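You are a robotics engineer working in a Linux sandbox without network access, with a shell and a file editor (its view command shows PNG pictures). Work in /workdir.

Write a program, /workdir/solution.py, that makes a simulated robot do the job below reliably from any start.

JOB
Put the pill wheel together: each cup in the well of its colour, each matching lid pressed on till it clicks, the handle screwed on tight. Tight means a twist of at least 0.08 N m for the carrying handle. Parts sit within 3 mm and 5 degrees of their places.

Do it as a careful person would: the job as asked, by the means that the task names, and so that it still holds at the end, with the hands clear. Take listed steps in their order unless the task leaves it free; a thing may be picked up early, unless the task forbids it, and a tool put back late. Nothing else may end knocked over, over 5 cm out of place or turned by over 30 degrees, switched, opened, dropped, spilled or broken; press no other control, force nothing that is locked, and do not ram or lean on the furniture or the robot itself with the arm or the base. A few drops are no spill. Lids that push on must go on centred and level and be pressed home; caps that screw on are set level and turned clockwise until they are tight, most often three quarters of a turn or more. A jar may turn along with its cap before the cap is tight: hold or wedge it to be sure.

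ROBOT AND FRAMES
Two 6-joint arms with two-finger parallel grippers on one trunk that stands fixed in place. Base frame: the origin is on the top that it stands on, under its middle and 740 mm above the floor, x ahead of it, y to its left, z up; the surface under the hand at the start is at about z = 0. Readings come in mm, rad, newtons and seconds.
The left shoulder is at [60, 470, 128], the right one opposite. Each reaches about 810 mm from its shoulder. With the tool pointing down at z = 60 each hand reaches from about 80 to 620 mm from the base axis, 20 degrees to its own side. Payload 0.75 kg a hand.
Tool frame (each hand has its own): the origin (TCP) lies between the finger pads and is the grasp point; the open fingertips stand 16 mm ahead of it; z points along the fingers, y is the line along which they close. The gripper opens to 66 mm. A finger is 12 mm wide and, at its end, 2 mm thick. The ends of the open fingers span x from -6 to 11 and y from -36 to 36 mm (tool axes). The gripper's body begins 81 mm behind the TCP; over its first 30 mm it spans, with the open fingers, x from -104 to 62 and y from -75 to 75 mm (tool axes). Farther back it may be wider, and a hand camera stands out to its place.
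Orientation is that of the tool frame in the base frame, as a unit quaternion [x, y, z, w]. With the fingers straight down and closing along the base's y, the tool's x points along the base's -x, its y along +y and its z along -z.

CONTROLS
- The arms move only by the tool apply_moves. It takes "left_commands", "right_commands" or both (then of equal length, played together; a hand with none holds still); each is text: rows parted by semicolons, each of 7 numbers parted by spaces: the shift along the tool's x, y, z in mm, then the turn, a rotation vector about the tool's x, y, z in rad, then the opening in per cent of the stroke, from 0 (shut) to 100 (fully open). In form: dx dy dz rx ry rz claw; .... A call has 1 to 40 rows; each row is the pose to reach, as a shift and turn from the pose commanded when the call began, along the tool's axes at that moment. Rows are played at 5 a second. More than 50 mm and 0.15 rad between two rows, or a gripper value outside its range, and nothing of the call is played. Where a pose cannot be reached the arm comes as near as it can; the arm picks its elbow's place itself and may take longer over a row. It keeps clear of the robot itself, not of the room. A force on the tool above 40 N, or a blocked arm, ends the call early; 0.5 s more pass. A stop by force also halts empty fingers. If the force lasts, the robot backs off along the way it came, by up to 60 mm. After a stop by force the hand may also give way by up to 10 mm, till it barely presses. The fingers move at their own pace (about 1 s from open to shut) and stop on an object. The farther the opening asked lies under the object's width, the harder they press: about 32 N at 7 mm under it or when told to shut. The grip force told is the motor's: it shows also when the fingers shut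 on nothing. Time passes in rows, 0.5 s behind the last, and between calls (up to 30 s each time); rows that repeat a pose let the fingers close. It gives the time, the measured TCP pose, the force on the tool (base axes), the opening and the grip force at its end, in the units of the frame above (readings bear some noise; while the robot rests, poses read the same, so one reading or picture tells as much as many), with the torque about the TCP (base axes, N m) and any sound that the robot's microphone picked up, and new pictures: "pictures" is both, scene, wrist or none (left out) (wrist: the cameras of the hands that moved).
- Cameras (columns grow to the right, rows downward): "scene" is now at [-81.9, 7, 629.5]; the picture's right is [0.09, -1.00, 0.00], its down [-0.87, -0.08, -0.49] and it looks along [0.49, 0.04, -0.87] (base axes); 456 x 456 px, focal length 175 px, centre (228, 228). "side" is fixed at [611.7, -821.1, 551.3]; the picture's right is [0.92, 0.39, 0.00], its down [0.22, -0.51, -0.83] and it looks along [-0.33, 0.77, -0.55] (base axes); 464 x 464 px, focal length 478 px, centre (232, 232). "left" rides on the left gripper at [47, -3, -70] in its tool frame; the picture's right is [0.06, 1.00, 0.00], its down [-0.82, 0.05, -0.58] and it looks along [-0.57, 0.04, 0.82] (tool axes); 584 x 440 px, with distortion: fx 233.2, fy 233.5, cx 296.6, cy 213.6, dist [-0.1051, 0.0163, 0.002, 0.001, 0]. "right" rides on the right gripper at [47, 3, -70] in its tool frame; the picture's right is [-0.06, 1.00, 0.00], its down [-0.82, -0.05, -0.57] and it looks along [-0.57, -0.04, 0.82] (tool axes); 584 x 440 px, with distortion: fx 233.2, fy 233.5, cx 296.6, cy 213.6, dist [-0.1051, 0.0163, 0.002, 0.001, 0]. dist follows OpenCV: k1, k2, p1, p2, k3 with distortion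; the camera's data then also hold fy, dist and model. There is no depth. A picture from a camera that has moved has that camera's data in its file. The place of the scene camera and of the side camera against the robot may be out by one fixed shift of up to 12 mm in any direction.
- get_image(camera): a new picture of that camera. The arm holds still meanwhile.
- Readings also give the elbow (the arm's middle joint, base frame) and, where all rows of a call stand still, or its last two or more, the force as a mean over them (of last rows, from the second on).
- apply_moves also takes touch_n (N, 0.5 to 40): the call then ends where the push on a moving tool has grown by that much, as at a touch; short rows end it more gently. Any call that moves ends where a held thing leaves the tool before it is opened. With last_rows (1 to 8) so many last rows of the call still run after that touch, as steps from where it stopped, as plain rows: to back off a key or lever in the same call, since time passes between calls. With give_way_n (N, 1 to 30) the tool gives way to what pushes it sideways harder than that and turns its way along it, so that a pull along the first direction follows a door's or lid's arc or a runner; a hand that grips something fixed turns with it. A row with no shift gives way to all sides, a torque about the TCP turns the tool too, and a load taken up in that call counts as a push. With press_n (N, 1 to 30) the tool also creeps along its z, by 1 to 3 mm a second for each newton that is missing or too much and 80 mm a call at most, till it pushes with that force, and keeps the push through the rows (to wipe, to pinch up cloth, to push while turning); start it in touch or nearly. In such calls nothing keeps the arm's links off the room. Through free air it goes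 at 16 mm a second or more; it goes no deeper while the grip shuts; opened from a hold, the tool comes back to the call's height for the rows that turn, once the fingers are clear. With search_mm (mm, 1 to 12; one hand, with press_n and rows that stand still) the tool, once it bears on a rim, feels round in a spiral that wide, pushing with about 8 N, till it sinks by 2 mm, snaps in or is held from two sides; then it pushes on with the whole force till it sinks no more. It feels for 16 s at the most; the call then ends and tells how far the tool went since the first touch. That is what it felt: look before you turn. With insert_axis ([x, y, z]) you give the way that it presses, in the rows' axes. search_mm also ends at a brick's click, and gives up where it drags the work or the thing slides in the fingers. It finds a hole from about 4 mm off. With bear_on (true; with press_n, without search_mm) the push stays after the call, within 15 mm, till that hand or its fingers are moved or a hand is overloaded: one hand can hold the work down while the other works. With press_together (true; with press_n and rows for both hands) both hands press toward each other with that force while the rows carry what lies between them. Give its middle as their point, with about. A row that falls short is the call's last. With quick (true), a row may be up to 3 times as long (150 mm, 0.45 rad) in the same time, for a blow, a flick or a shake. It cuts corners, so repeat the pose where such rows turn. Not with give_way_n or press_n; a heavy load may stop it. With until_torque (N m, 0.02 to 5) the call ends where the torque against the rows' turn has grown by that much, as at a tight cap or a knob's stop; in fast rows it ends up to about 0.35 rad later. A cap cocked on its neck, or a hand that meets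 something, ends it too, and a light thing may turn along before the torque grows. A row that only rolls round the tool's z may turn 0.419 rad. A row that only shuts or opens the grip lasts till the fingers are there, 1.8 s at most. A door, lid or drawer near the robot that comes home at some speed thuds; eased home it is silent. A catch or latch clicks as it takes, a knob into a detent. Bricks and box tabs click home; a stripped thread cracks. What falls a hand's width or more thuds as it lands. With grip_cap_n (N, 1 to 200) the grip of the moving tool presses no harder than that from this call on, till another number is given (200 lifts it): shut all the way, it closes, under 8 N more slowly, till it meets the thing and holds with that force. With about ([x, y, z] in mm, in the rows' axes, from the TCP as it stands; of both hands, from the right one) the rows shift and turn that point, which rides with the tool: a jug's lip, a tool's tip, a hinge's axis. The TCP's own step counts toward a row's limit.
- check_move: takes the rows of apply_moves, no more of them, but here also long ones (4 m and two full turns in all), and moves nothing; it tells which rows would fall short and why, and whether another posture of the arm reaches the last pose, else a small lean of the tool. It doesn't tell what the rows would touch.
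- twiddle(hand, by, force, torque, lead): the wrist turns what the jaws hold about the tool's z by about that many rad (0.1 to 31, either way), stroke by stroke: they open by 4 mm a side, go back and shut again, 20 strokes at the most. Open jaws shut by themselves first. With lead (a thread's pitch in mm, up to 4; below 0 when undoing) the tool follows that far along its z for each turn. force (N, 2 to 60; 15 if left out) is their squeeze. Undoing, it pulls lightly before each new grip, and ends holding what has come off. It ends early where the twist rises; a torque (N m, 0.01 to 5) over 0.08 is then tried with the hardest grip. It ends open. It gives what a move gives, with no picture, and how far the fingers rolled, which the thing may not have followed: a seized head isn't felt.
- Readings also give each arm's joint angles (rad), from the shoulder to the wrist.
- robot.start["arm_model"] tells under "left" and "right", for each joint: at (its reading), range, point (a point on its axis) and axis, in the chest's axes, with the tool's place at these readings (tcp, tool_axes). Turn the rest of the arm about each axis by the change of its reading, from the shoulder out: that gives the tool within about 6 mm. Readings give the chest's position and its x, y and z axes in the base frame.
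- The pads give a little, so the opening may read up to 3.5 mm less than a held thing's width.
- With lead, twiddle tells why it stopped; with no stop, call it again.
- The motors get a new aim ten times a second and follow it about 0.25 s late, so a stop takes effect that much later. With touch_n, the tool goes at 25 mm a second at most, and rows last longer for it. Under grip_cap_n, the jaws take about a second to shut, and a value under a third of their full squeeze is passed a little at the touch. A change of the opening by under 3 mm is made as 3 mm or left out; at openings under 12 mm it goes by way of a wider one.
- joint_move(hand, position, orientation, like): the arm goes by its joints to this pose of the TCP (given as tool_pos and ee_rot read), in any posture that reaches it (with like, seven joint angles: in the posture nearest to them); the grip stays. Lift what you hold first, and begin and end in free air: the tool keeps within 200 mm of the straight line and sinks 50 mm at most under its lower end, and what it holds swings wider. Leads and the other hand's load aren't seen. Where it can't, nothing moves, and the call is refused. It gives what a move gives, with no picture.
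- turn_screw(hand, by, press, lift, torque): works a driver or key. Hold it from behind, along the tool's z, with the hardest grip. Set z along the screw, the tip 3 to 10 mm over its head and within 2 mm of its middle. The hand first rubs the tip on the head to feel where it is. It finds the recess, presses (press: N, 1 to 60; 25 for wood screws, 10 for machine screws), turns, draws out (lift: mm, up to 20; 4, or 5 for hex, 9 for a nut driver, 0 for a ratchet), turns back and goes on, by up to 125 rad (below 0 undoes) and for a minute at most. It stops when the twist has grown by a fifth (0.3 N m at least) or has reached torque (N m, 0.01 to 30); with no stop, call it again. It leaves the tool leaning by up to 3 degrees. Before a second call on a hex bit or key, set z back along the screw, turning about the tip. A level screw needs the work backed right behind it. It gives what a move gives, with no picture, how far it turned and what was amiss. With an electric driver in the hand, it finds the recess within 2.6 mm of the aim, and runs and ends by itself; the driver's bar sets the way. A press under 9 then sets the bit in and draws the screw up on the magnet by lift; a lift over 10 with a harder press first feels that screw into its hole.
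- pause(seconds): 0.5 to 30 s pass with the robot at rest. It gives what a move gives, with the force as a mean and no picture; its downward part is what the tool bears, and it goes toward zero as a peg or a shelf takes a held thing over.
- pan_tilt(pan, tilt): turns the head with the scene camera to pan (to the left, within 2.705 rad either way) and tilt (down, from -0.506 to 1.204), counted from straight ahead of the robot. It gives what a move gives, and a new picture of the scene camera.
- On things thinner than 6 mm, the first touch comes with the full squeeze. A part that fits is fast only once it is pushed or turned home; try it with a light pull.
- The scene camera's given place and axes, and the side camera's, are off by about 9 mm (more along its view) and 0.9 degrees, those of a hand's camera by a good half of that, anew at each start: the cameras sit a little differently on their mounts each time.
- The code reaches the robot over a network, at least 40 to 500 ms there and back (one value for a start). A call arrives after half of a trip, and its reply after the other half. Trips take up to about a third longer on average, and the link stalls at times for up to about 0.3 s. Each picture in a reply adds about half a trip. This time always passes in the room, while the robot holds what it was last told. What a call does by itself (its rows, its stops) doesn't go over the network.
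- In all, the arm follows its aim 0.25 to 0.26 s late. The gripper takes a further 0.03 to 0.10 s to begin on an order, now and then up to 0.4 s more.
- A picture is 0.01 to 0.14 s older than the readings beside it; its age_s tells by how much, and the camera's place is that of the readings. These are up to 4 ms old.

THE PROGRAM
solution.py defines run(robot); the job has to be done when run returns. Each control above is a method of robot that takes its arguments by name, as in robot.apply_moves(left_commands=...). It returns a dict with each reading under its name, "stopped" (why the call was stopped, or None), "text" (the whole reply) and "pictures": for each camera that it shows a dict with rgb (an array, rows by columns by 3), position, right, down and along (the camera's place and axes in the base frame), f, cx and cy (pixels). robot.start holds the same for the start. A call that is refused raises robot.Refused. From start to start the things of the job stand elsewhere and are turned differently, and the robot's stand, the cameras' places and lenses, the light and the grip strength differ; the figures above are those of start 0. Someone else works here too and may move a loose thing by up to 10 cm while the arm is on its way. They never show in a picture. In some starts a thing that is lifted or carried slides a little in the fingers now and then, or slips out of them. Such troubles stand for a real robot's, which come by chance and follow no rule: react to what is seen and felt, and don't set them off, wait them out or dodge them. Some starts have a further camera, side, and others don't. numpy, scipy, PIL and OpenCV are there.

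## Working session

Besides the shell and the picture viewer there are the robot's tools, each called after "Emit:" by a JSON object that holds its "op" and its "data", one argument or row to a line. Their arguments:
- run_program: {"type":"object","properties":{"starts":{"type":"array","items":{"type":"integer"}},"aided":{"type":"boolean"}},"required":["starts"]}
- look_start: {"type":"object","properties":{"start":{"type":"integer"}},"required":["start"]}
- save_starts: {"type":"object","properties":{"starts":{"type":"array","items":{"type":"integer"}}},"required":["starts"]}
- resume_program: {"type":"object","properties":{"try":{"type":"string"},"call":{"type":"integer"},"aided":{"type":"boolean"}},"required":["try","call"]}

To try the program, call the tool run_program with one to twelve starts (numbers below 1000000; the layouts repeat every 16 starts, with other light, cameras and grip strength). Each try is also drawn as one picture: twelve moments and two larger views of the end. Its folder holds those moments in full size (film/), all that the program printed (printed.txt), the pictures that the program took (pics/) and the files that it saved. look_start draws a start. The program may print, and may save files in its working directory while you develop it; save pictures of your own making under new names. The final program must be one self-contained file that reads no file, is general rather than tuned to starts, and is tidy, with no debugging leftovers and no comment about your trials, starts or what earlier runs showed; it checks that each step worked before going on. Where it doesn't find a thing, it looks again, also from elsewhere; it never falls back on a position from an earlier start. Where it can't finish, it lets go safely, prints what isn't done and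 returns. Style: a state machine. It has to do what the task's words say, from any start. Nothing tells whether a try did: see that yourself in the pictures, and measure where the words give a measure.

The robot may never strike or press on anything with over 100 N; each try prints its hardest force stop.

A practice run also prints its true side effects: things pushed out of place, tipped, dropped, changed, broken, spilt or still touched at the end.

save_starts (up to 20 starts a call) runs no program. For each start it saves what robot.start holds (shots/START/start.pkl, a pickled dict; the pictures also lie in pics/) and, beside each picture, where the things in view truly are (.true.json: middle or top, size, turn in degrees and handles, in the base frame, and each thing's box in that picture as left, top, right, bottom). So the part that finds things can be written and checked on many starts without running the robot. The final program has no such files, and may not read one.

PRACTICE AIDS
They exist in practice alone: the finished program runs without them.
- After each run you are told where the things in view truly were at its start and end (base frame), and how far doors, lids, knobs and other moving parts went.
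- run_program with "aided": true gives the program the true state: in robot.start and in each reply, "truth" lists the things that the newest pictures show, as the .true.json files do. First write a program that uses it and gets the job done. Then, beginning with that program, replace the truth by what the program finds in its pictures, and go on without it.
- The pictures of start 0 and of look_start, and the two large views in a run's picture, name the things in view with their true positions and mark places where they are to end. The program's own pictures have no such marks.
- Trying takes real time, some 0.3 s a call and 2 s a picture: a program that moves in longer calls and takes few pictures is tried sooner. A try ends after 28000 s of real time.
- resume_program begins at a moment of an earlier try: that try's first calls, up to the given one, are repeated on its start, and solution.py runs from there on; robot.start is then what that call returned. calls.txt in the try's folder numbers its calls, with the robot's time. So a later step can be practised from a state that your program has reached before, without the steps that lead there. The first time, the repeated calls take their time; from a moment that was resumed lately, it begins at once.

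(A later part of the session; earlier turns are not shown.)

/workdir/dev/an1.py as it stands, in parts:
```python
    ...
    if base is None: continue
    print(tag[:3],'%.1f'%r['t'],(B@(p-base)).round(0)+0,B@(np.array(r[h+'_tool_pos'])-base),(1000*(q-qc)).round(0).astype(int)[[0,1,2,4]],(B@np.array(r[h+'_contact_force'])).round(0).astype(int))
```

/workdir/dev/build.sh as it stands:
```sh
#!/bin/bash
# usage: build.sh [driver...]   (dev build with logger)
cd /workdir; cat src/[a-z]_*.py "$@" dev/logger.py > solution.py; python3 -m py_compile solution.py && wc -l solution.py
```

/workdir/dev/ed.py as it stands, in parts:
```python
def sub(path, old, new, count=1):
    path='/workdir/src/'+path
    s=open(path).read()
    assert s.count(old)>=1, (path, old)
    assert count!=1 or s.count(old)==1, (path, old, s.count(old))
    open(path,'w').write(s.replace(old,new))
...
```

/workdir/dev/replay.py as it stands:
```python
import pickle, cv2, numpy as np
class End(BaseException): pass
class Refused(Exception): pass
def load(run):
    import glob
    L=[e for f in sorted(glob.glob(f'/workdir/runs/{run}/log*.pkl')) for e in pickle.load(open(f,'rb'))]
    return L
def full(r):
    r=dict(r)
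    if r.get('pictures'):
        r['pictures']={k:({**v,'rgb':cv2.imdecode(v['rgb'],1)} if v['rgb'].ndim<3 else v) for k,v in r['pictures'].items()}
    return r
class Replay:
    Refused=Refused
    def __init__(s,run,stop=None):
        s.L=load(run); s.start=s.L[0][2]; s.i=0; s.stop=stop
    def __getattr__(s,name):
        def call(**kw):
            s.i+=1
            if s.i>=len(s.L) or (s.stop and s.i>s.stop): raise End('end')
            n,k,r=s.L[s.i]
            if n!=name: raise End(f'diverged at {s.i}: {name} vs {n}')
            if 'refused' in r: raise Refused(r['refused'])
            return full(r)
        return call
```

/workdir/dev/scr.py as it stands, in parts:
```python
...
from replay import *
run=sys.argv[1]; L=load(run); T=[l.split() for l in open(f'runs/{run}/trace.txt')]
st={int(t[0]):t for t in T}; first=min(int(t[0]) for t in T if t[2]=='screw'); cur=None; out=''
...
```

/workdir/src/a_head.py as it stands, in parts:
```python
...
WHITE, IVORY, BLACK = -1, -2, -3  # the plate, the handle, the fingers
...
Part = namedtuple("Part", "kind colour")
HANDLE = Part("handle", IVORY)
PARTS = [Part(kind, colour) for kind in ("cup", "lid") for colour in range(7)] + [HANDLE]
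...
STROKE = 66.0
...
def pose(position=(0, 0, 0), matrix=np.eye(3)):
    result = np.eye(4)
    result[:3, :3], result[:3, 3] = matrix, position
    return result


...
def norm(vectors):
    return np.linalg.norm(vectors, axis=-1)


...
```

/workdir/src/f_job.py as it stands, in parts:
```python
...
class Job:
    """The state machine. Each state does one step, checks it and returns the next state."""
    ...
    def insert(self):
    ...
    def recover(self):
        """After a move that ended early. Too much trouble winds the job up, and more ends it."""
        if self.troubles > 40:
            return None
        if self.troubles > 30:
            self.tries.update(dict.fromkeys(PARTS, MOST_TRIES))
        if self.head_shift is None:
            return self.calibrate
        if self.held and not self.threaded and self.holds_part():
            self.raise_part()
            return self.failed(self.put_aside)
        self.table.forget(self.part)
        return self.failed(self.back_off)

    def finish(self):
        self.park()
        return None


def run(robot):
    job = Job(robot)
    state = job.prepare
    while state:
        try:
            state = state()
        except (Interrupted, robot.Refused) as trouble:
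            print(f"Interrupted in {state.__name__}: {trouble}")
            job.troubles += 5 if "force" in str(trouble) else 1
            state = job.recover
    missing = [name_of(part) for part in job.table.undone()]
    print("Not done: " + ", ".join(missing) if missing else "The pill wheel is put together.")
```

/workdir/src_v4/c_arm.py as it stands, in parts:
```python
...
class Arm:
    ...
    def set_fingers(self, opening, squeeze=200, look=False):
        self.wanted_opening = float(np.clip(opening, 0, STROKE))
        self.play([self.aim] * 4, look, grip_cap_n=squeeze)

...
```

Emit:
{"op": "run_program", "data": {
  "starts": [84,85,86,87,88,89,90,91],
  "aided": true
}}

```text
start 84: the program ran to its end; ended at 1039 s after 495 calls; force stops 0; side effects: none; picture: runs/041_start84/film.png
truly, at the start (base frame, mm): pill wheel middle [257.0, -35.0, 11.0], turned -95.0 degrees; pill cup middle [279.0, 291.0, 20.0], turned -116.0 degrees; pill cup middle [493.0, 199.0, 20.0], turned 176.0 degrees; pill cup middle [418.0, 9.0, 20.0], turned 107.0 degrees; pill cup middle [117.0, 256.0, 20.0], turned 7.0 degrees; pill cup middle [236.0, 192.0, 20.0], turned 150.0 degrees; pill cup middle [200.0, 119.0, 20.0], turned -107.0 degrees; pill cup middle [362.0, 124.0, 20.0], turned 27.0 degrees; pill cup lid middle [222.0, -233.0, 7.0], turned 154.0 degrees; pill cup lid middle [54.0, -176.0, 7.0], turned -172.0 degrees; pill cup lid middle [308.0, -259.0, 7.0], turned -68.0 degrees; pill cup lid middle [240.0, -434.0, 7.0], turned 47.0 degrees; pill cup lid middle [423.0, -93.0, 7.0], turned 167.0 degrees; pill cup lid middle [450.0, -321.0, 7.0], turned -36.0 degrees; pill cup lid middle [237.0, -346.0, 7.0], turned 170.0 degrees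; carrying handle middle [430.0, -239.0, 16.0], turned 165.0 degrees
truly, at the end (base frame, mm): pill wheel middle [258.0, -31.0, 11.0], turned -96.0 degrees; pill cup middle [193.0, -23.0, 29.0], turned -159.0 degrees; pill cup middle [223.0, 26.0, 29.0], turned -163.0 degrees; pill cup middle [280.0, 32.0, 29.0], turned 46.0 degrees; pill cup middle [321.0, -8.0, 29.0], turned 73.0 degrees; pill cup middle [314.0, -65.0, 29.0], turned -64.0 degrees; pill cup middle [266.0, -96.0, 29.0], turned -115.0 degrees; pill cup middle [211.0, -77.0, 29.0], turned 5.0 degrees; pill cup lid middle [193.0, -23.0, 47.0], turned -124.0 degrees; pill cup lid middle [223.0, 26.0, 47.0], turned 136.0 degrees; pill cup lid middle [280.0, 32.0, 47.0], turned -132.0 degrees; pill cup lid middle [321.0, -8.0, 47.0], turned 175.0 degrees; pill cup lid middle [314.0, -65.0, 47.0], turned 160.0 degrees; pill cup lid middle [266.0, -96.0, 47.0], turned 62.0 degrees; pill cup lid middle [211.0, -77.0, 47.0], turned 179.0 degrees; carrying handle middle [258.0, -31.0, 49.0], turned 39.0 degrees
The pill wheel is put together.
calls 496 cpu 31 {'prepare': 1, 'calibrate': 1, 'survey': 1, 'approach': 17, 'check_ends': 14, 'grasp': 17, 'lift': 17, 'deliver': 15, 'insert': 15, 'release': 14, 'inspect': 3, 'press': 7, 'carry_to_spot': 2, 'set_down': 2, 'start_thread': 1, 'screw': 4, 'next_stroke': 3, 'regrip': 3, 'tighten': 1, 'leave_handle': 1, 'finish': 1}

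start 85: the program ran to its end; ended at 1148 s after 467 calls; force stops 0; side effects: none; picture: runs/041_start85/film.png
truly, at the start (base frame, mm): pill wheel middle [254.0, 91.0, 11.0], turned -91.0 degrees; pill cup middle [356.0, 549.0, 20.0], turned -135.0 degrees; pill cup middle [454.0, 271.0, 20.0], turned -118.0 degrees; pill cup middle [272.0, 392.0, 20.0], turned 116.0 degrees; pill cup middle [386.0, 277.0, 20.0], turned -62.0 degrees; pill cup middle [219.0, 273.0, 20.0], turned 76.0 degrees; pill cup middle [218.0, 565.0, 20.0], turned 0.0 degrees; pill cup middle [393.0, 374.0, 20.0], turned 65.0 degrees; pill cup lid middle [192.0, -115.0, 7.0], turned -176.0 degrees; pill cup lid middle [344.0, -228.0, 7.0], turned 45.0 degrees; pill cup lid middle [168.0, -210.0, 7.0], turned 93.0 degrees; pill cup lid middle [319.0, -113.0, 7.0], turned 21.0 degrees; pill cup lid middle [266.0, -313.0, 7.0], turned 1.0 degrees; pill cup lid middle [388.0, -73.0, 7.0], turned -96.0 degrees; pill cup lid middle [489.0, -136.0, 7.0], turned 127.0 degrees; carrying handle middle [68.0, -234.0, 16.0], turned -66.0 degrees
truly, at the end (base frame, mm): pill wheel middle [253.0, 95.0, 11.0], turned -90.0 degrees; pill cup middle [187.0, 95.0, 29.0], turned 134.0 degrees; pill cup middle [213.0, 146.0, 29.0], turned 144.0 degrees; pill cup middle [268.0, 159.0, 29.0], turned 125.0 degrees; pill cup middle [313.0, 124.0, 29.0], turned -90.0 degrees; pill cup middle [313.0, 67.0, 29.0], turned 62.0 degrees; pill cup middle [268.0, 31.0, 29.0], turned -120.0 degrees; pill cup middle [212.0, 44.0, 29.0], turned 68.0 degrees; pill cup lid middle [187.0, 95.0, 47.0], turned -153.0 degrees; pill cup lid middle [213.0, 146.0, 47.0], turned 15.0 degrees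; pill cup lid middle [268.0, 159.0, 47.0], turned -41.0 degrees; pill cup lid middle [313.0, 124.0, 47.0], turned 39.0 degrees; pill cup lid middle [313.0, 67.0, 47.0], turned -166.0 degrees; pill cup lid middle [268.0, 31.0, 47.0], turned 132.0 degrees; pill cup lid middle [212.0, 44.0, 47.0], turned -94.0 degrees; carrying handle middle [253.0, 95.0, 49.0], turned 158.0 degrees
The pill wheel is put together.
calls 468 cpu 30 {'prepare': 1, 'calibrate': 1, 'survey': 1, 'approach': 16, 'check_ends': 14, 'grasp': 16, 'lift': 16, 'deliver': 15, 'insert': 15, 'release': 14, 'inspect': 3, 'press': 7, 'carry_to_spot': 1, 'set_down': 1, 'start_thread': 1, 'screw': 4, 'next_stroke': 3, 'regrip': 3, 'tighten': 1, 'leave_handle': 1, 'finish': 1}

start 86: the program ran to its end; ended at 1231 s after 481 calls; force stops 0; side effects: none; picture: runs/041_start86/film.png
truly, at the start (base frame, mm): pill wheel middle [266.0, 94.0, 11.0], turned 174.0 degrees; pill cup middle [426.0, 146.0, 20.0], turned 108.0 degrees; pill cup middle [199.0, 552.0, 20.0], turned -21.0 degrees; pill cup middle [351.0, 314.0, 20.0], turned 161.0 degrees; pill cup middle [104.0, 231.0, 20.0], turned -25.0 degrees; pill cup middle [545.0, 349.0, 20.0], turned -88.0 degrees; pill cup middle [423.0, 249.0, 20.0], turned 44.0 degrees; pill cup middle [174.0, 372.0, 20.0], turned -134.0 degrees; pill cup lid middle [249.0, -205.0, 7.0], turned 31.0 degrees; pill cup lid middle [132.0, -233.0, 7.0], turned 112.0 degrees; pill cup lid middle [339.0, -277.0, 7.0], turned 61.0 degrees; pill cup lid middle [456.0, -42.0, 7.0], turned 12.0 degrees; pill cup lid middle [370.0, -142.0, 7.0], turned -76.0 degrees; pill cup lid middle [460.0, 45.0, 7.0], turned 147.0 degrees; pill cup lid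 middle [239.0, -132.0, 7.0], turned -37.0 degrees; carrying handle middle [456.0, -173.0, 16.0], turned 94.0 degrees
truly, at the end (base frame, mm): pill wheel middle [266.0, 100.0, 11.0], turned 175.0 degrees; pill cup middle [272.0, 166.0, 29.0], turned 102.0 degrees; pill cup middle [321.0, 137.0, 29.0], turned -101.0 degrees; pill cup middle [329.0, 80.0, 29.0], turned 141.0 degrees; pill cup middle [289.0, 39.0, 29.0], turned -47.0 degrees; pill cup middle [233.0, 43.0, 29.0], turned -124.0 degrees; pill cup middle [201.0, 91.0, 29.0], turned -9.0 degrees; pill cup middle [217.0, 145.0, 29.0], turned 155.0 degrees; pill cup lid middle [272.0, 166.0, 47.0], turned 177.0 degrees; pill cup lid middle [321.0, 137.0, 47.0], turned -73.0 degrees; pill cup lid middle [329.0, 80.0, 47.0], turned -64.0 degrees; pill cup lid middle [289.0, 39.0, 47.0], turned -9.0 degrees; pill cup lid middle [233.0, 43.0, 47.0], turned -113.0 degrees; pill cup lid middle [201.0, 91.0, 47.0], turned 127.0 degrees; pill cup lid middle [217.0, 145.0, 47.0], turned -103.0 degrees; carrying handle middle [266.0, 100.0, 49.0], turned -170.0 degrees
The pill wheel is put together.
calls 482 cpu 32 {'prepare': 1, 'calibrate': 1, 'survey': 1, 'approach': 16, 'check_ends': 14, 'grasp': 16, 'lift': 16, 'deliver': 15, 'insert': 15, 'release': 14, 'inspect': 3, 'press': 7, 'carry_to_spot': 1, 'set_down': 1, 'start_thread': 1, 'screw': 4, 'next_stroke': 3, 'regrip': 3, 'tighten': 1, 'leave_handle': 1, 'finish': 1}

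start 87: the program ran to its end; ended at 1066 s after 515 calls; force stops 0; side effects: none; picture: runs/041_start87/film.png
truly, at the start (base frame, mm): pill wheel middle [238.0, 64.0, 11.0], turned -101.0 degrees; pill cup middle [73.0, 275.0, 20.0], turned 169.0 degrees; pill cup middle [318.0, 243.0, 20.0], turned 134.0 degrees; pill cup middle [327.0, 350.0, 20.0], turned 128.0 degrees; pill cup middle [195.0, 231.0, 20.0], turned 27.0 degrees; pill cup middle [458.0, 107.0, 20.0], turned 1.0 degrees; pill cup middle [486.0, 255.0, 20.0], turned -115.0 degrees; pill cup middle [316.0, 418.0, 20.0], turned -1.0 degrees; pill cup lid middle [579.0, -304.0, 7.0], turned 159.0 degrees; pill cup lid middle [398.0, -307.0, 7.0], turned -3.0 degrees; pill cup lid middle [428.0, -3.0, 7.0], turned 139.0 degrees; pill cup lid middle [192.0, -129.0, 7.0], turned 57.0 degrees; pill cup lid middle [274.0, -114.0, 7.0], turned -119.0 degrees; pill cup lid middle [422.0, -139.0, 7.0], turned 109.0 degrees; pill cup lid middle [83.0, -261.0, 7.0], turned -89.0 degrees; carrying handle middle [487.0, -247.0, 16.0], turned -131.0 degrees
truly, at the end (base frame, mm): pill wheel middle [238.0, 68.0, 11.0], turned -100.0 degrees; pill cup middle [173.0, 80.0, 29.0], turned 176.0 degrees; pill cup middle [207.0, 126.0, 29.0], turned 72.0 degrees; pill cup middle [264.0, 128.0, 29.0], turned 134.0 degrees; pill cup middle [302.0, 86.0, 29.0], turned 30.0 degrees; pill cup middle [291.0, 30.0, 29.0], turned -37.0 degrees; pill cup middle [241.0, 3.0, 29.0], turned -155.0 degrees; pill cup middle [188.0, 25.0, 29.0], turned -11.0 degrees; pill cup lid middle [173.0, 80.0, 47.0], turned -135.0 degrees; pill cup lid middle [207.0, 126.0, 47.0], turned -164.0 degrees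; pill cup lid middle [264.0, 128.0, 47.0], turned 166.0 degrees; pill cup lid middle [302.0, 86.0, 47.0], turned -74.0 degrees; pill cup lid middle [291.0, 30.0, 47.0], turned -114.0 degrees; pill cup lid middle [241.0, 3.0, 47.0], turned 98.0 degrees; pill cup lid middle [188.0, 25.0, 47.0], turned -10.0 degrees; carrying handle middle [238.0, 68.0, 49.0], turned -176.0 degrees
The pill wheel is put together.
calls 516 cpu 34 {'prepare': 1, 'calibrate': 1, 'survey': 2, 'approach': 18, 'check_ends': 15, 'grasp': 18, 'lift': 17, 'deliver': 15, 'insert': 15, 'release': 14, 'inspect': 3, 'press': 7, 'back_off': 1, 'carry_to_spot': 2, 'set_down': 2, 'start_thread': 1, 'screw': 4, 'next_stroke': 3, 'regrip': 3, 'tighten': 1, 'leave_handle': 1, 'finish': 1}

start 88: the program ran to its end; ended at 1023 s after 486 calls; force stops 0; side effects: none; picture: runs/041_start88/film.png
truly, at the start (base frame, mm): pill wheel middle [410.0, 39.0, 11.0], turned -178.0 degrees; pill cup middle [508.0, 350.0, 20.0], turned -62.0 degrees; pill cup middle [217.0, -85.0, 20.0], turned 98.0 degrees; pill cup middle [248.0, 287.0, 20.0], turned -63.0 degrees; pill cup middle [241.0, 395.0, 20.0], turned -164.0 degrees; pill cup middle [141.0, 184.0, 20.0], turned -177.0 degrees; pill cup middle [417.0, 318.0, 20.0], turned 49.0 degrees; pill cup middle [335.0, 406.0, 20.0], turned -28.0 degrees; pill cup lid middle [446.0, -382.0, 7.0], turned 49.0 degrees; pill cup lid middle [335.0, -274.0, 7.0], turned 41.0 degrees; pill cup lid middle [464.0, -313.0, 7.0], turned -180.0 degrees; pill cup lid middle [121.0, -333.0, 7.0], turned -58.0 degrees; pill cup lid middle [315.0, -387.0, 7.0], turned -160.0 degrees; pill cup lid middle [507.0, -144.0, 7.0], turned 76.0 degrees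; pill cup lid middle [257.0, -9.0, 7.0], turned -101.0 degrees; carrying handle middle [82.0, -109.0, 16.0], turned 131.0 degrees
truly, at the end (base frame, mm): pill wheel middle [401.0, 53.0, 11.0], turned -180.0 degrees; pill cup middle [402.0, 119.0, 29.0], turned -90.0 degrees; pill cup middle [453.0, 95.0, 29.0], turned 129.0 degrees; pill cup middle [466.0, 38.0, 29.0], turned 84.0 degrees; pill cup middle [431.0, -6.0, 29.0], turned 60.0 degrees; pill cup middle [373.0, -6.0, 29.0], turned 169.0 degrees; pill cup middle [337.0, 38.0, 29.0], turned 20.0 degrees; pill cup middle [350.0, 94.0, 29.0], turned -119.0 degrees; pill cup lid middle [402.0, 119.0, 47.0], turned -161.0 degrees; pill cup lid middle [453.0, 95.0, 47.0], turned -139.0 degrees; pill cup lid middle [466.0, 38.0, 47.0], turned -44.0 degrees; pill cup lid middle [431.0, -6.0, 47.0], turned 91.0 degrees; pill cup lid middle [373.0, -6.0, 47.0], turned 52.0 degrees; pill cup lid middle [337.0, 38.0, 47.0], turned 167.0 degrees; pill cup lid middle [350.0, 94.0, 47.0], turned -145.0 degrees; carrying handle middle [401.0, 53.0, 49.0], turned 118.0 degrees
The pill wheel is put together.
calls 487 cpu 31 {'prepare': 1, 'calibrate': 1, 'survey': 1, 'approach': 16, 'check_ends': 14, 'grasp': 16, 'lift': 16, 'deliver': 15, 'insert': 15, 'release': 14, 'inspect': 3, 'press': 7, 'carry_to_spot': 1, 'set_down': 1, 'start_thread': 1, 'screw': 5, 'next_stroke': 4, 'regrip': 4, 'tighten': 1, 'leave_handle': 1, 'finish': 1}

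start 89: the program ran to its end; ended at 1114 s after 484 calls; force stops 0; side effects: none; picture: runs/041_start89/film.png
truly, at the start (base frame, mm): pill wheel middle [262.0, -33.0, 11.0], turned -89.0 degrees; pill cup middle [117.0, 125.0, 20.0], turned -68.0 degrees; pill cup middle [410.0, -89.0, 20.0], turned 145.0 degrees; pill cup middle [30.0, 160.0, 20.0], turned 142.0 degrees; pill cup middle [431.0, 219.0, 20.0], turned 15.0 degrees; pill cup middle [261.0, 184.0, 20.0], turned 140.0 degrees; pill cup middle [414.0, 28.0, 20.0], turned -154.0 degrees; pill cup middle [226.0, 404.0, 20.0], turned 157.0 degrees; pill cup lid middle [446.0, -290.0, 7.0], turned 152.0 degrees; pill cup lid middle [452.0, -401.0, 7.0], turned -53.0 degrees; pill cup lid middle [261.0, -433.0, 7.0], turned 59.0 degrees; pill cup lid middle [142.0, -288.0, 7.0], turned -141.0 degrees; pill cup lid middle [247.0, -339.0, 7.0], turned 72.0 degrees; pill cup lid middle [414.0, -168.0, 7.0], turned -99.0 degrees; pill cup lid middle [85.0, -184.0, 7.0], turned -74.0 degrees; carrying handle middle [227.0, -222.0, 16.0], turned -176.0 degrees
truly, at the end (base frame, mm): pill wheel middle [262.0, -32.0, 11.0], turned -89.0 degrees; pill cup middle [196.0, -32.0, 29.0], turned -67.0 degrees; pill cup middle [220.0, 19.0, 29.0], turned 161.0 degrees; pill cup middle [275.0, 32.0, 29.0], turned -159.0 degrees; pill cup middle [321.0, -3.0, 29.0], turned -20.0 degrees; pill cup middle [322.0, -60.0, 29.0], turned -99.0 degrees; pill cup middle [277.0, -97.0, 29.0], turned -141.0 degrees; pill cup middle [221.0, -85.0, 29.0], turned -74.0 degrees; pill cup lid middle [196.0, -32.0, 47.0], turned -71.0 degrees; pill cup lid middle [220.0, 19.0, 47.0], turned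 -21.0 degrees; pill cup lid middle [275.0, 32.0, 47.0], turned -148.0 degrees; pill cup lid middle [321.0, -3.0, 47.0], turned -80.0 degrees; pill cup lid middle [322.0, -60.0, 47.0], turned 73.0 degrees; pill cup lid middle [277.0, -97.0, 47.0], turned -132.0 degrees; pill cup lid middle [221.0, -85.0, 47.0], turned -15.0 degrees; carrying handle middle [262.0, -32.0, 49.0], turned 27.0 degrees
The pill wheel is put together.
calls 485 cpu 31 {'prepare': 1, 'calibrate': 1, 'survey': 1, 'approach': 16, 'check_ends': 14, 'grasp': 16, 'lift': 16, 'deliver': 15, 'insert': 15, 'release': 14, 'inspect': 3, 'press': 7, 'carry_to_spot': 1, 'set_down': 1, 'start_thread': 1, 'screw': 4, 'next_stroke': 3, 'regrip': 3, 'tighten': 1, 'leave_handle': 1, 'finish': 1}

start 90: the program ran to its end; ended at 1066 s after 491 calls; force stops 0; side effects: none; picture: runs/041_start90/film.png
truly, at the start (base frame, mm): pill wheel middle [249.0, -30.0, 11.0], turned -97.0 degrees; pill cup middle [154.0, 138.0, 20.0], turned -42.0 degrees; pill cup middle [432.0, -95.0, 20.0], turned -179.0 degrees; pill cup middle [298.0, 194.0, 20.0], turned 151.0 degrees; pill cup middle [340.0, 306.0, 20.0], turned 128.0 degrees; pill cup middle [153.0, 332.0, 20.0], turned 117.0 degrees; pill cup middle [90.0, 15.0, 20.0], turned 139.0 degrees; pill cup middle [419.0, 107.0, 20.0], turned -158.0 degrees; pill cup lid middle [209.0, -310.0, 7.0], turned -56.0 degrees; pill cup lid middle [420.0, -385.0, 7.0], turned 94.0 degrees; pill cup lid middle [309.0, -484.0, 7.0], turned -90.0 degrees; pill cup lid middle [247.0, -218.0, 7.0], turned 22.0 degrees; pill cup lid middle [436.0, -190.0, 7.0], turned -32.0 degrees; pill cup lid middle [446.0, 30.0, 7.0], turned 135.0 degrees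; pill cup lid middle [207.0, -428.0, 7.0], turned -155.0 degrees; carrying handle middle [365.0, -291.0, 16.0], turned -128.0 degrees
truly, at the end (base frame, mm): pill wheel middle [249.0, -33.0, 11.0], turned -98.0 degrees; pill cup middle [184.0, -23.0, 29.0], turned -59.0 degrees; pill cup middle [216.0, 25.0, 29.0], turned -157.0 degrees; pill cup middle [272.0, 29.0, 29.0], turned 161.0 degrees; pill cup middle [312.0, -12.0, 29.0], turned 88.0 degrees; pill cup middle [304.0, -69.0, 29.0], turned -115.0 degrees; pill cup middle [254.0, -98.0, 29.0], turned 129.0 degrees; pill cup middle [201.0, -78.0, 29.0], turned -166.0 degrees; pill cup lid middle [184.0, -23.0, 47.0], turned 27.0 degrees; pill cup lid middle [216.0, 25.0, 47.0], turned 116.0 degrees; pill cup lid middle [272.0, 29.0, 47.0], turned -117.0 degrees; pill cup lid middle [312.0, -12.0, 47.0], turned 132.0 degrees; pill cup lid middle [304.0, -69.0, 47.0], turned -24.0 degrees; pill cup lid middle [254.0, -98.0, 47.0], turned 100.0 degrees; pill cup lid middle [201.0, -78.0, 47.0], turned -59.0 degrees; carrying handle middle [249.0, -33.0, 49.0], turned 62.0 degrees
The pill wheel is put together.
calls 492 cpu 29 {'prepare': 1, 'calibrate': 1, 'survey': 1, 'approach': 16, 'check_ends': 14, 'grasp': 16, 'lift': 16, 'deliver': 15, 'insert': 15, 'release': 14, 'inspect': 3, 'press': 7, 'carry_to_spot': 1, 'set_down': 1, 'start_thread': 1, 'screw': 4, 'next_stroke': 3, 'regrip': 3, 'tighten': 1, 'leave_handle': 1, 'finish': 1}

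start 91: the program ran to its end; ended at 972 s after 485 calls; force stops 0; side effects: none; picture: runs/041_start91/film.png
truly, at the start (base frame, mm): pill wheel middle [228.0, -22.0, 11.0], turned -96.0 degrees; pill cup middle [440.0, 27.0, 20.0], turned -58.0 degrees; pill cup middle [300.0, 326.0, 20.0], turned 76.0 degrees; pill cup middle [65.0, 282.0, 20.0], turned -124.0 degrees; pill cup middle [171.0, 160.0, 20.0], turned -78.0 degrees; pill cup middle [238.0, 391.0, 20.0], turned -58.0 degrees; pill cup middle [497.0, 114.0, 20.0], turned -70.0 degrees; pill cup middle [336.0, 224.0, 20.0], turned -26.0 degrees; pill cup lid middle [510.0, -286.0, 7.0], turned -180.0 degrees; pill cup lid middle [331.0, -259.0, 7.0], turned 3.0 degrees; pill cup lid middle [272.0, -413.0, 7.0], turned -2.0 degrees; pill cup lid middle [209.0, -209.0, 7.0], turned 6.0 degrees; pill cup lid middle [152.0, -312.0, 7.0], turned 147.0 degrees; pill cup lid middle [564.0, -372.0, 7.0], turned -38.0 degrees; pill cup lid middle [358.0, -359.0, 7.0], turned 13.0 degrees; carrying handle middle [446.0, -106.0, 16.0], turned -27.0 degrees
truly, at the end (base frame, mm): pill wheel middle [225.0, -24.0, 11.0], turned -97.0 degrees; pill cup middle [159.0, -16.0, 29.0], turned -97.0 degrees; pill cup middle [190.0, 32.0, 29.0], turned 8.0 degrees; pill cup middle [247.0, 38.0, 29.0], turned -55.0 degrees; pill cup middle [288.0, -2.0, 29.0], turned -71.0 degrees; pill cup middle [281.0, -59.0, 29.0], turned -109.0 degrees; pill cup middle [233.0, -89.0, 29.0], turned -153.0 degrees; pill cup middle [178.0, -70.0, 29.0], turned -6.0 degrees; pill cup lid middle [159.0, -16.0, 47.0], turned -112.0 degrees; pill cup lid middle [190.0, 32.0, 47.0], turned 10.0 degrees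; pill cup lid middle [247.0, 38.0, 47.0], turned -41.0 degrees; pill cup lid middle [288.0, -2.0, 47.0], turned -31.0 degrees; pill cup lid middle [281.0, -59.0, 47.0], turned -175.0 degrees; pill cup lid middle [233.0, -89.0, 47.0], turned 15.0 degrees; pill cup lid middle [178.0, -70.0, 47.0], turned 161.0 degrees; carrying handle middle [225.0, -24.0, 49.0], turned 51.0 degrees
The pill wheel is put together.
calls 486 cpu 30 {'prepare': 1, 'calibrate': 1, 'survey': 1, 'approach': 16, 'check_ends': 14, 'grasp': 16, 'lift': 16, 'deliver': 15, 'insert': 15, 'release': 14, 'inspect': 3, 'press': 7, 'carry_to_spot': 1, 'set_down': 1, 'start_thread': 1, 'screw': 4, 'next_stroke': 3, 'regrip': 3, 'tighten': 1, 'leave_handle': 1, 'finish': 1}
```

```bash
cd /workdir && rm -rf src_v5 && cp -r src src_v5 && cat > dev/tq.py <<'EOF'
"""tq.py RUN... : the twist while running free and at the end, sounds, clicks, largest force"""
import sys; sys.path.insert(0,'dev')
from replay import *
from collections import Counter
for run in sys.argv[1:]:
    L=load(run); tr=[l.split() for l in open(f'runs/{run}/trace.txt')]
    span=lambda name:[(i,t[-1]) for t,u in zip(tr,tr[1:]) if t[2]==name for i in range(int(t[0]),int(u[0]))]
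    tz=lambda s:[round(L[i][2][a+'_torque'][2],2) for i,a in s if a+'_torque' in L[i][2]]
    heard=Counter(str(r.get('heard')) for _,_,r in L if r.get('heard'))
    fm=max(np.linalg.norm(r[h+'_contact_force']) for _,_,r in L for h in('left','right') if h+'_contact_force' in r)
    yaw=[t['yaw'] for i,a in span('tighten') for t in L[i][2].get('truth') or [] if t['name']=='pill wheel']
    print(run,'free',np.median(tz(span('screw'))),'tighten',tz(span('tighten')),'yaw',yaw[:1],yaw[-1:],dict(heard),'Fmax %.0f'%fm)
EOF
python3 dev/tq.py $(ls runs | grep ^041); python3 - <<'EOF'
import sys; sys.path.insert(0,'/workdir/dev')
from replay import *
L=load('038_start74')
best=[]
for c in range(1261,1274):
    p=full(L[c][2]).get('pictures') or {}
    for k,v in p.items():
        if k!='scene': best.append(v['rgb'][::-1,::-1,::-1])
print(len(best))
im=np.vstack([np.hstack(best[2:4]),np.hstack(best[4:6])]); cv2.imwrite('/workdir/dev/a.png',cv2.resize(im,None,fx=1.3,fy=1.3))
EOF
```

```text
041_start84 free 0.03 tighten [0.18, 0.19, 0.1, 0.15, 0.19, 0.21, 0.17, 0.31] yaw [-96.0] [-96.0] {'snap': 7} Fmax 20
041_start85 free 0.03 tighten [0.17, 0.17, 0.11, 0.19, 0.18, 0.16, 0.17, 0.15, 0.2, 0.21, 0.33] yaw [-90.0] [-90.0] {'snap': 7} Fmax 18
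041_start86 free 0.02 tighten [0.08, 0.17, 0.15, 0.17, 0.2, 0.19, 0.15, 0.2, 0.15, 0.16, 0.19, 0.19, 0.39] yaw [175.0] [175.0] {'snap': 7} Fmax 20
041_start87 free 0.04 tighten [0.12, 0.19, 0.21, 0.16, 0.17, 0.14, 0.18, 0.21, 0.18, 0.2, 0.32] yaw [-100.0] [-100.0] {'snap': 7} Fmax 25
041_start88 free 0.05 tighten [0.05, 0.16, 0.16, 0.19, 0.18, 0.15, 0.18, 0.17, 0.17, 0.17, 0.16, 0.19, 0.2, 0.47] yaw [-179.0] [-179.0] {'snap': 7} Fmax 20
041_start89 free 0.04 tighten [0.15, 0.16, 0.14, 0.15, 0.17, 0.13, 0.16, 0.15, 0.16, 0.18, 0.15, 0.18, 0.34] yaw [-89.0] [-89.0] {'snap': 7} Fmax 26
041_start90 free 0.025 tighten [0.06, 0.17, 0.15, 0.15, 0.17, 0.14, 0.18, 0.18, 0.16, 0.18, 0.13, 0.17, 0.13, 0.16, 0.34] yaw [-98.0] [-98.0] {'snap': 7} Fmax 20
041_start91 free 0.045 tighten [0.11, 0.11, 0.14, 0.13, 0.15, 0.14, 0.12, 0.12, 0.15, 0.18, 0.15, 0.16, 0.14, 0.15, 0.12, 0.13, 0.1, 0.19, 0.14, 0.25, 0.26] yaw [-96.0] [-96.0] {'snap': 7} Fmax 23
8
```

View /workdir/dev/a.png

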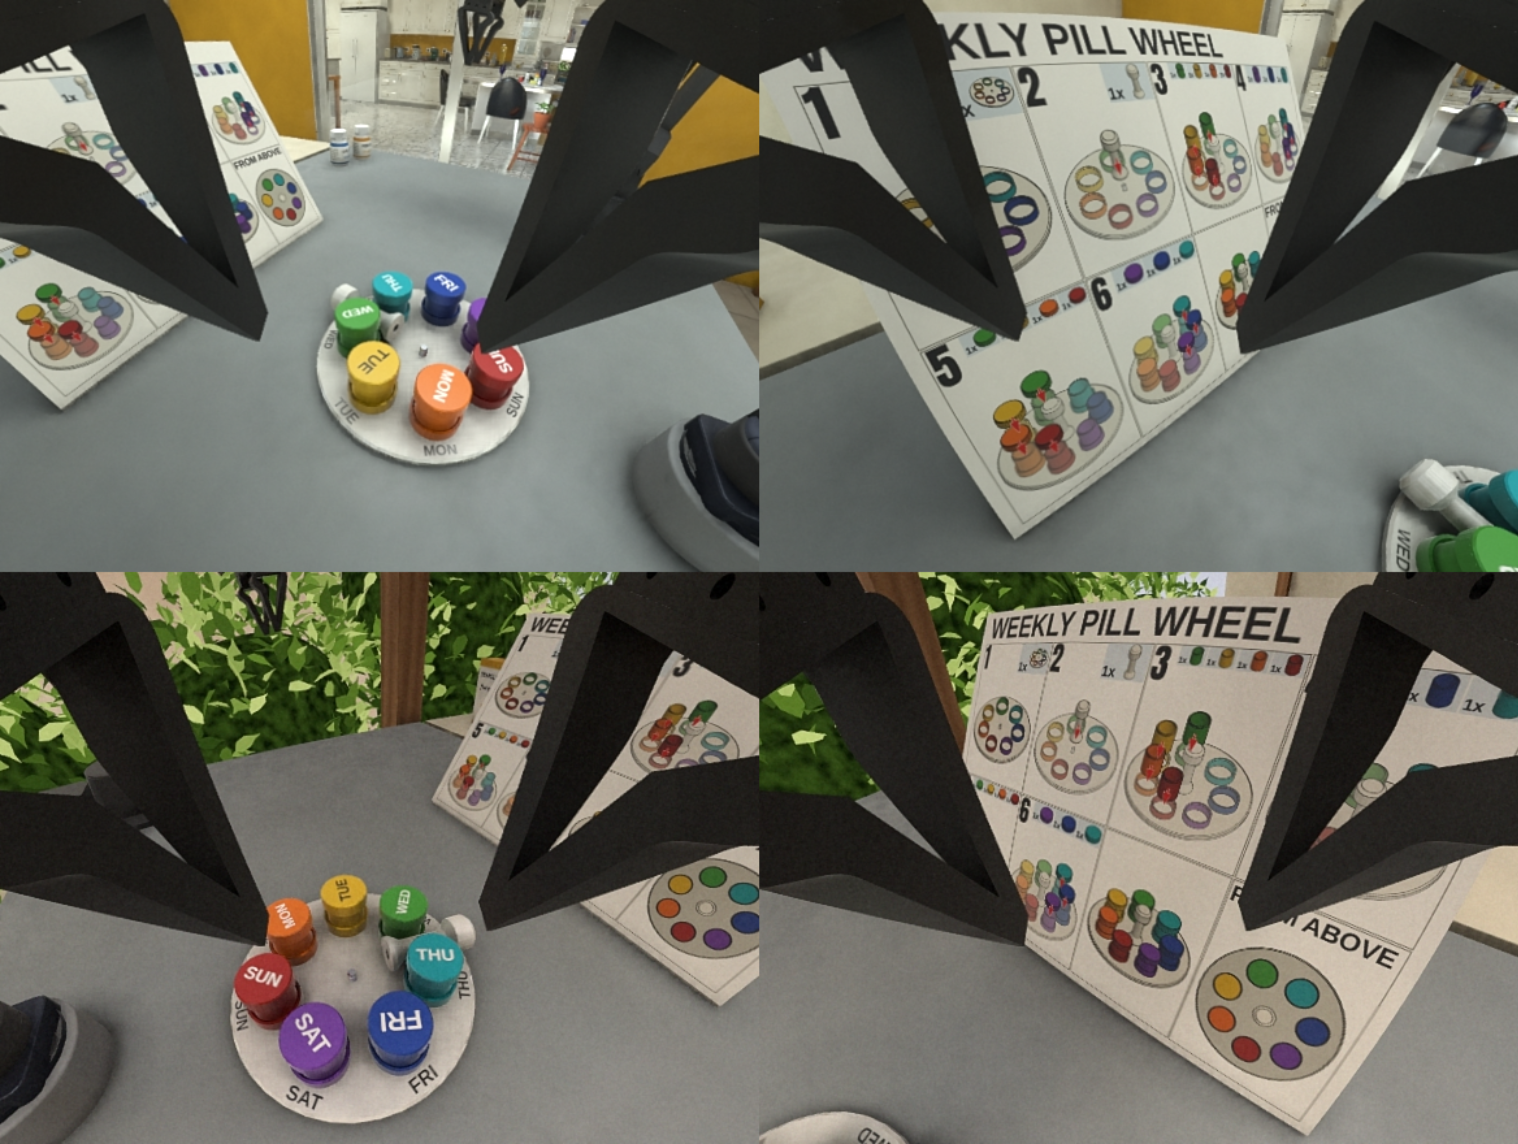

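```bash
cd /workdir && python3 - <<'EOF'
import sys; sys.path.insert(0,'dev')
from ed import *
sub('f_job.py','''        if self.troubles > 40:
            return None
''','''        if self.troubles > 40:
            return self.give_up if self.held else None
''')
sub('f_job.py','''    def finish(self):''','''    def give_up(self):
        """Opens a hand that can't get anywhere with what it holds."""
        self.held = False
        self.arm.set_fingers(STROKE)
        return self.finish

    def finish(self):''')
sub('f_job.py','except (Interrupted, robot.Refused) as trouble','except (Interrupted, robot.Refused, np.linalg.LinAlgError, cv2.error) as trouble')
EOF
cat > dev/x_mirage.py <<'EOF'


# ---- development only: plant false sightings at the bottles
_DROP, _SEED = {part for part in PARTS if part.kind == "lid" or part.colour in (1, 4, IVORY)}, 5
_planted = set()
_approach = Job.approach
def _plant(self):
    places = {Part("cup", 0): (690, -550), Part("lid", 1): (715, -570), Part("lid", 5): (680, -480), HANDLE: (700, -515)}
    if self.part in places and self.part not in _planted:
        _planted.add(self.part)
        self.table.loose[self.part] = pose([*places[self.part], 0])
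    return _approach(self)
_plant.__name__ = "approach"
Job.approach = _plant
EOF
dev/build.sh dev/x_drop.py dev/x_mirage.py
```

```text
2213 solution.py
```

Emit:
{"op": "run_program", "data": {
  "starts": [92,93,94,97],
  "aided": true
}}

```text
start 92: the program ran to its end; ended at 2665 s after 1043 calls; force stops 0; side effects: none; picture: runs/042_start92/film.png
truly, at the start (base frame, mm): pill wheel middle [310.0, 7.0, 11.0], turned -92.0 degrees; pill cup middle [464.0, -136.0, 20.0], turned -111.0 degrees; pill cup middle [308.0, 443.0, 20.0], turned 24.0 degrees; pill cup middle [176.0, 323.0, 20.0], turned -174.0 degrees; pill cup middle [360.0, 218.0, 20.0], turned -70.0 degrees; pill cup middle [487.0, 256.0, 20.0], turned 91.0 degrees; pill cup middle [44.0, 166.0, 20.0], turned 88.0 degrees; pill cup middle [423.0, 160.0, 20.0], turned 164.0 degrees; pill cup lid middle [39.0, -244.0, 7.0], turned -85.0 degrees; pill cup lid middle [130.0, -255.0, 7.0], turned -90.0 degrees; pill cup lid middle [488.0, 51.0, 7.0], turned -34.0 degrees; pill cup lid middle [419.0, -401.0, 7.0], turned -154.0 degrees; pill cup lid middle [258.0, -262.0, 7.0], turned -105.0 degrees; pill cup lid middle [383.0, -315.0, 7.0], turned -113.0 degrees; pill cup lid middle [206.0, -159.0, 7.0], turned -169.0 degrees; carrying handle middle [353.0, -176.0, 16.0], turned 114.0 degrees
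truly, at the end (base frame, mm): pill wheel middle [306.0, 2.0, 11.0], turned -93.0 degrees; pill cup middle [241.0, 5.0, 29.0], turned -88.0 degrees; pill cup middle [268.0, 55.0, 29.0], turned -163.0 degrees; pill cup middle [324.0, 65.0, 29.0], turned 167.0 degrees; pill cup middle [367.0, 28.0, 29.0], turned -93.0 degrees; pill cup middle [364.0, -30.0, 29.0], turned -2.0 degrees; pill cup middle [318.0, -62.0, 29.0], turned 66.0 degrees; pill cup middle [262.0, -47.0, 29.0], turned 161.0 degrees; pill cup lid middle [241.0, 5.0, 47.0], turned 85.0 degrees; pill cup lid middle [268.0, 55.0, 47.0], turned 120.0 degrees; pill cup lid middle [324.0, 65.0, 47.0], turned -92.0 degrees; pill cup lid middle [367.0, 28.0, 47.0], turned 78.0 degrees; pill cup lid middle [364.0, -30.0, 47.0], turned 175.0 degrees; pill cup lid middle [318.0, -62.0, 47.0], turned 146.0 degrees; pill cup lid middle [262.0, -47.0, 47.0], turned 19.0 degrees; carrying handle middle [306.0, 2.0, 49.0], turned 104.0 degrees
162 teal cup stray z 29 tilt 3 true 180 err [-2. -1. -0.]
286 red lid stray z 22 tilt 18 true 157 err [-2. -0. -1.]
456 yellow lid stray z 25 tilt 20 true 156 err [-2.  0.  2.]
536 green lid stray z 21 tilt 19 true 157 err [-2. -1. -2.]
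804 purple lid stray z 28 tilt 90 true 90 err [-2. -2. -2.]
943 handle stray z 49 tilt 45 true 43 err [-4.  1. -0.]
The pill wheel is put together.
calls 1044 cpu 173 {'prepare': 1, 'calibrate': 1, 'survey': 19, 'approach': 64, 'check_ends': 45, 'grasp': 49, 'lift': 47, 'deliver': 25, 'insert': 15, 'release': 14, 'back_off': 12, 'recover': 10, 'carry_to_spot': 22, 'set_down': 22, 'search_wheel': 6, 'work_free': 6, 'inspect': 9, 'press': 7, 'start_thread': 1, 'screw': 4, 'next_stroke': 3, 'regrip': 3, 'tighten': 1, 'leave_handle': 1, 'finish': 1}

start 93: the program ran to its end; ended at 2553 s after 1004 calls; force stops 0; side effects: none; picture: runs/042_start93/film.png
truly, at the start (base frame, mm): pill wheel middle [289.0, -109.0, 11.0], turned -89.0 degrees; pill cup middle [126.0, 31.0, 20.0], turned -170.0 degrees; pill cup middle [322.0, 76.0, 20.0], turned -119.0 degrees; pill cup middle [305.0, 349.0, 20.0], turned 19.0 degrees; pill cup middle [320.0, 232.0, 20.0], turned 10.0 degrees; pill cup middle [451.0, 14.0, 20.0], turned 13.0 degrees; pill cup middle [215.0, 278.0, 20.0], turned -177.0 degrees; pill cup middle [253.0, 75.0, 20.0], turned -161.0 degrees; pill cup lid middle [186.0, -276.0, 7.0], turned -75.0 degrees; pill cup lid middle [463.0, -284.0, 7.0], turned -156.0 degrees; pill cup lid middle [173.0, -389.0, 7.0], turned -41.0 degrees; pill cup lid middle [496.0, -486.0, 7.0], turned 117.0 degrees; pill cup lid middle [535.0, -410.0, 7.0], turned 148.0 degrees; pill cup lid middle [376.0, -416.0, 7.0], turned -65.0 degrees; pill cup lid middle [322.0, -260.0, 7.0], turned 15.0 degrees; carrying handle middle [473.0, -132.0, 16.0], turned 119.0 degrees
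truly, at the end (base frame, mm): pill wheel middle [290.0, -110.0, 11.0], turned -89.0 degrees; pill cup middle [224.0, -110.0, 29.0], turned 175.0 degrees; pill cup middle [248.0, -59.0, 29.0], turned 5.0 degrees; pill cup middle [303.0, -45.0, 29.0], turned 107.0 degrees; pill cup middle [349.0, -79.0, 29.0], turned -126.0 degrees; pill cup middle [351.0, -137.0, 29.0], turned 54.0 degrees; pill cup middle [307.0, -173.0, 29.0], turned 33.0 degrees; pill cup middle [250.0, -161.0, 29.0], turned -101.0 degrees; pill cup lid middle [224.0, -110.0, 47.0], turned 165.0 degrees; pill cup lid middle [248.0, -59.0, 47.0], turned -33.0 degrees; pill cup lid middle [303.0, -45.0, 47.0], turned 34.0 degrees; pill cup lid middle [349.0, -79.0, 47.0], turned 80.0 degrees; pill cup lid middle [351.0, -137.0, 47.0], turned -133.0 degrees; pill cup lid middle [307.0, -173.0, 47.0], turned 86.0 degrees; pill cup lid middle [250.0, -161.0, 47.0], turned 175.0 degrees; carrying handle middle [290.0, -110.0, 49.0], turned -38.0 degrees
246 red lid stray z 15 tilt 0 true 163 err [ 5. -1. -6.]
516 green lid stray z 20 tilt 16 true 161 err [ 5. -2. -2.]
791 purple lid stray z 22 tilt 24 true 158 err [ 4. -3. -1.]
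Interrupted in grasp: out of reach
The pill wheel is put together.
calls 1005 cpu 143 {'prepare': 1, 'calibrate': 1, 'survey': 17, 'approach': 61, 'check_ends': 42, 'grasp': 48, 'lift': 46, 'deliver': 25, 'insert': 15, 'release': 14, 'recover': 11, 'back_off': 12, 'carry_to_spot': 21, 'set_down': 21, 'inspect': 6, 'search_wheel': 3, 'work_free': 3, 'press': 7, 'start_thread': 1, 'screw': 4, 'next_stroke': 3, 'regrip': 3, 'tighten': 1, 'leave_handle': 1, 'finish': 1}

start 94: the program ran to its end; ended at 3069 s after 1041 calls; force stops 0; side effects: none; picture: runs/042_start94/film.png
truly, at the start (base frame, mm): pill wheel middle [320.0, 0.0, 11.0], turned -90.0 degrees; pill cup middle [368.0, 168.0, 20.0], turned 148.0 degrees; pill cup middle [430.0, 156.0, 20.0], turned 12.0 degrees; pill cup middle [261.0, 146.0, 20.0], turned 31.0 degrees; pill cup middle [432.0, 312.0, 20.0], turned -114.0 degrees; pill cup middle [111.0, 125.0, 20.0], turned -154.0 degrees; pill cup middle [517.0, 76.0, 20.0], turned 55.0 degrees; pill cup middle [250.0, 295.0, 20.0], turned -35.0 degrees; pill cup lid middle [275.0, -355.0, 7.0], turned 12.0 degrees; pill cup lid middle [295.0, -194.0, 7.0], turned -149.0 degrees; pill cup lid middle [515.0, -213.0, 7.0], turned 132.0 degrees; pill cup lid middle [63.0, -102.0, 7.0], turned -112.0 degrees; pill cup lid middle [211.0, -472.0, 7.0], turned 134.0 degrees; pill cup lid middle [459.0, -318.0, 7.0], turned 143.0 degrees; pill cup lid middle [194.0, -234.0, 7.0], turned 80.0 degrees; carrying handle middle [403.0, -207.0, 16.0], turned -151.0 degrees
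truly, at the end (base frame, mm): pill wheel middle [326.0, -2.0, 11.0], turned -89.0 degrees; pill cup middle [260.0, -3.0, 29.0], turned 114.0 degrees; pill cup middle [284.0, 49.0, 29.0], turned -145.0 degrees; pill cup middle [339.0, 62.0, 29.0], turned 11.0 degrees; pill cup middle [385.0, 28.0, 29.0], turned -100.0 degrees; pill cup middle [386.0, -29.0, 29.0], turned 164.0 degrees; pill cup middle [342.0, -65.0, 29.0], turned -8.0 degrees; pill cup middle [285.0, -54.0, 29.0], turned -12.0 degrees; pill cup lid middle [260.0, -3.0, 47.0], turned 122.0 degrees; pill cup lid middle [284.0, 49.0, 47.0], turned -22.0 degrees; pill cup lid middle [339.0, 62.0, 47.0], turned 144.0 degrees; pill cup lid middle [385.0, 28.0, 47.0], turned 57.0 degrees; pill cup lid middle [386.0, -29.0, 47.0], turned -145.0 degrees; pill cup lid middle [342.0, -65.0, 47.0], turned -121.0 degrees; pill cup lid middle [285.0, -54.0, 47.0], turned -121.0 degrees; carrying handle middle [326.0, -2.0, 49.0], turned 34.0 degrees
164 teal cup stray z 33 tilt 0 true 58 err [ 1. -7. -1.]
180 teal cup stray z 35 tilt 27 true 28 err [2. 0. 1.]
282 red lid stray z 29 tilt 91 true 90 err [ 3. -2. -1.]
376 orange lid stray z 31 tilt 19 true 159 err [1. 2. 9.]
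557 green lid stray z 15 tilt 31 true 150 err [3. 0. 0.]
734 blue lid stray z 16 tilt 0 true 180 err [ 3. -1. -0.]
943 handle stray z 49 tilt 41 true 42 err [4. 0. 0.]
The pill wheel is put together.
calls 1042 cpu 173 {'prepare': 1, 'calibrate': 1, 'survey': 18, 'approach': 64, 'check_ends': 45, 'grasp': 47, 'lift': 46, 'deliver': 25, 'insert': 15, 'release': 14, 'recover': 10, 'back_off': 11, 'carry_to_spot': 21, 'set_down': 21, 'search_wheel': 7, 'work_free': 6, 'inspect': 9, 'press': 7, 'start_thread': 1, 'screw': 4, 'next_stroke': 3, 'regrip': 3, 'tighten': 1, 'leave_handle': 1, 'finish': 1}

start 97: the program ran to its end; ended at 2690 s after 918 calls; force stops 0; side effects: none; picture: runs/042_start97/film.png
truly, at the start (base frame, mm): pill wheel middle [205.0, -24.0, 11.0], turned -5.0 degrees; pill cup middle [343.0, 274.0, 20.0], turned 101.0 degrees; pill cup middle [364.0, 115.0, 20.0], turned -15.0 degrees; pill cup middle [466.0, 297.0, 20.0], turned -69.0 degrees; pill cup middle [274.0, 184.0, 20.0], turned -169.0 degrees; pill cup middle [451.0, 142.0, 20.0], turned -35.0 degrees; pill cup middle [174.0, 296.0, 20.0], turned 42.0 degrees; pill cup middle [354.0, 367.0, 20.0], turned -63.0 degrees; pill cup lid middle [413.0, -198.0, 7.0], turned 126.0 degrees; pill cup lid middle [256.0, -341.0, 7.0], turned 173.0 degrees; pill cup lid middle [382.0, -466.0, 7.0], turned 24.0 degrees; pill cup lid middle [392.0, -307.0, 7.0], turned -62.0 degrees; pill cup lid middle [101.0, -296.0, 7.0], turned 49.0 degrees; pill cup lid middle [511.0, -315.0, 7.0], turned -177.0 degrees; pill cup lid middle [390.0, -100.0, 7.0], turned -19.0 degrees; carrying handle middle [303.0, -266.0, 16.0], turned -160.0 degrees
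truly, at the end (base frame, mm): pill wheel middle [206.0, -19.0, 11.0], turned -5.0 degrees; pill cup middle [201.0, -85.0, 29.0], turned 49.0 degrees; pill cup middle [152.0, -55.0, 29.0], turned 165.0 degrees; pill cup middle [144.0, 0.0, 29.0], turned -120.0 degrees; pill cup middle [183.0, 43.0, 29.0], turned 139.0 degrees; pill cup middle [240.0, 38.0, 29.0], turned 47.0 degrees; pill cup middle [271.0, -9.0, 29.0], turned 66.0 degrees; pill cup middle [254.0, -64.0, 29.0], turned 51.0 degrees; pill cup lid middle [201.0, -85.0, 47.0], turned -157.0 degrees; pill cup lid middle [152.0, -55.0, 47.0], turned -75.0 degrees; pill cup lid middle [144.0, 0.0, 47.0], turned -80.0 degrees; pill cup lid middle [183.0, 43.0, 47.0], turned 57.0 degrees; pill cup lid middle [240.0, 38.0, 47.0], turned -132.0 degrees; pill cup lid middle [271.0, -9.0, 47.0], turned -6.0 degrees; pill cup lid middle [254.0, -64.0, 47.0], turned 70.0 degrees; carrying handle middle [206.0, -19.0, 49.0], turned -73.0 degrees
241 red lid stray z 53 tilt 2 true 0 err [-6.  2. -3.]
361 yellow lid stray z 24 tilt 18 true 158 err [-6.  3.  2.]
697 purple lid stray z 16 tilt 0 true 159 err [-4.  2. -6.]
828 handle stray z 51 tilt 40 true 42 err [-4.  4.  2.]
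The pill wheel is put together.
calls 919 cpu 128 {'prepare': 1, 'calibrate': 1, 'survey': 15, 'approach': 51, 'check_ends': 37, 'grasp': 41, 'lift': 41, 'deliver': 25, 'insert': 15, 'release': 14, 'recover': 10, 'back_off': 10, 'carry_to_spot': 16, 'set_down': 16, 'inspect': 7, 'search_wheel': 4, 'work_free': 4, 'press': 7, 'start_thread': 1, 'screw': 4, 'next_stroke': 3, 'regrip': 3, 'tighten': 1, 'leave_handle': 1, 'finish': 1}
```

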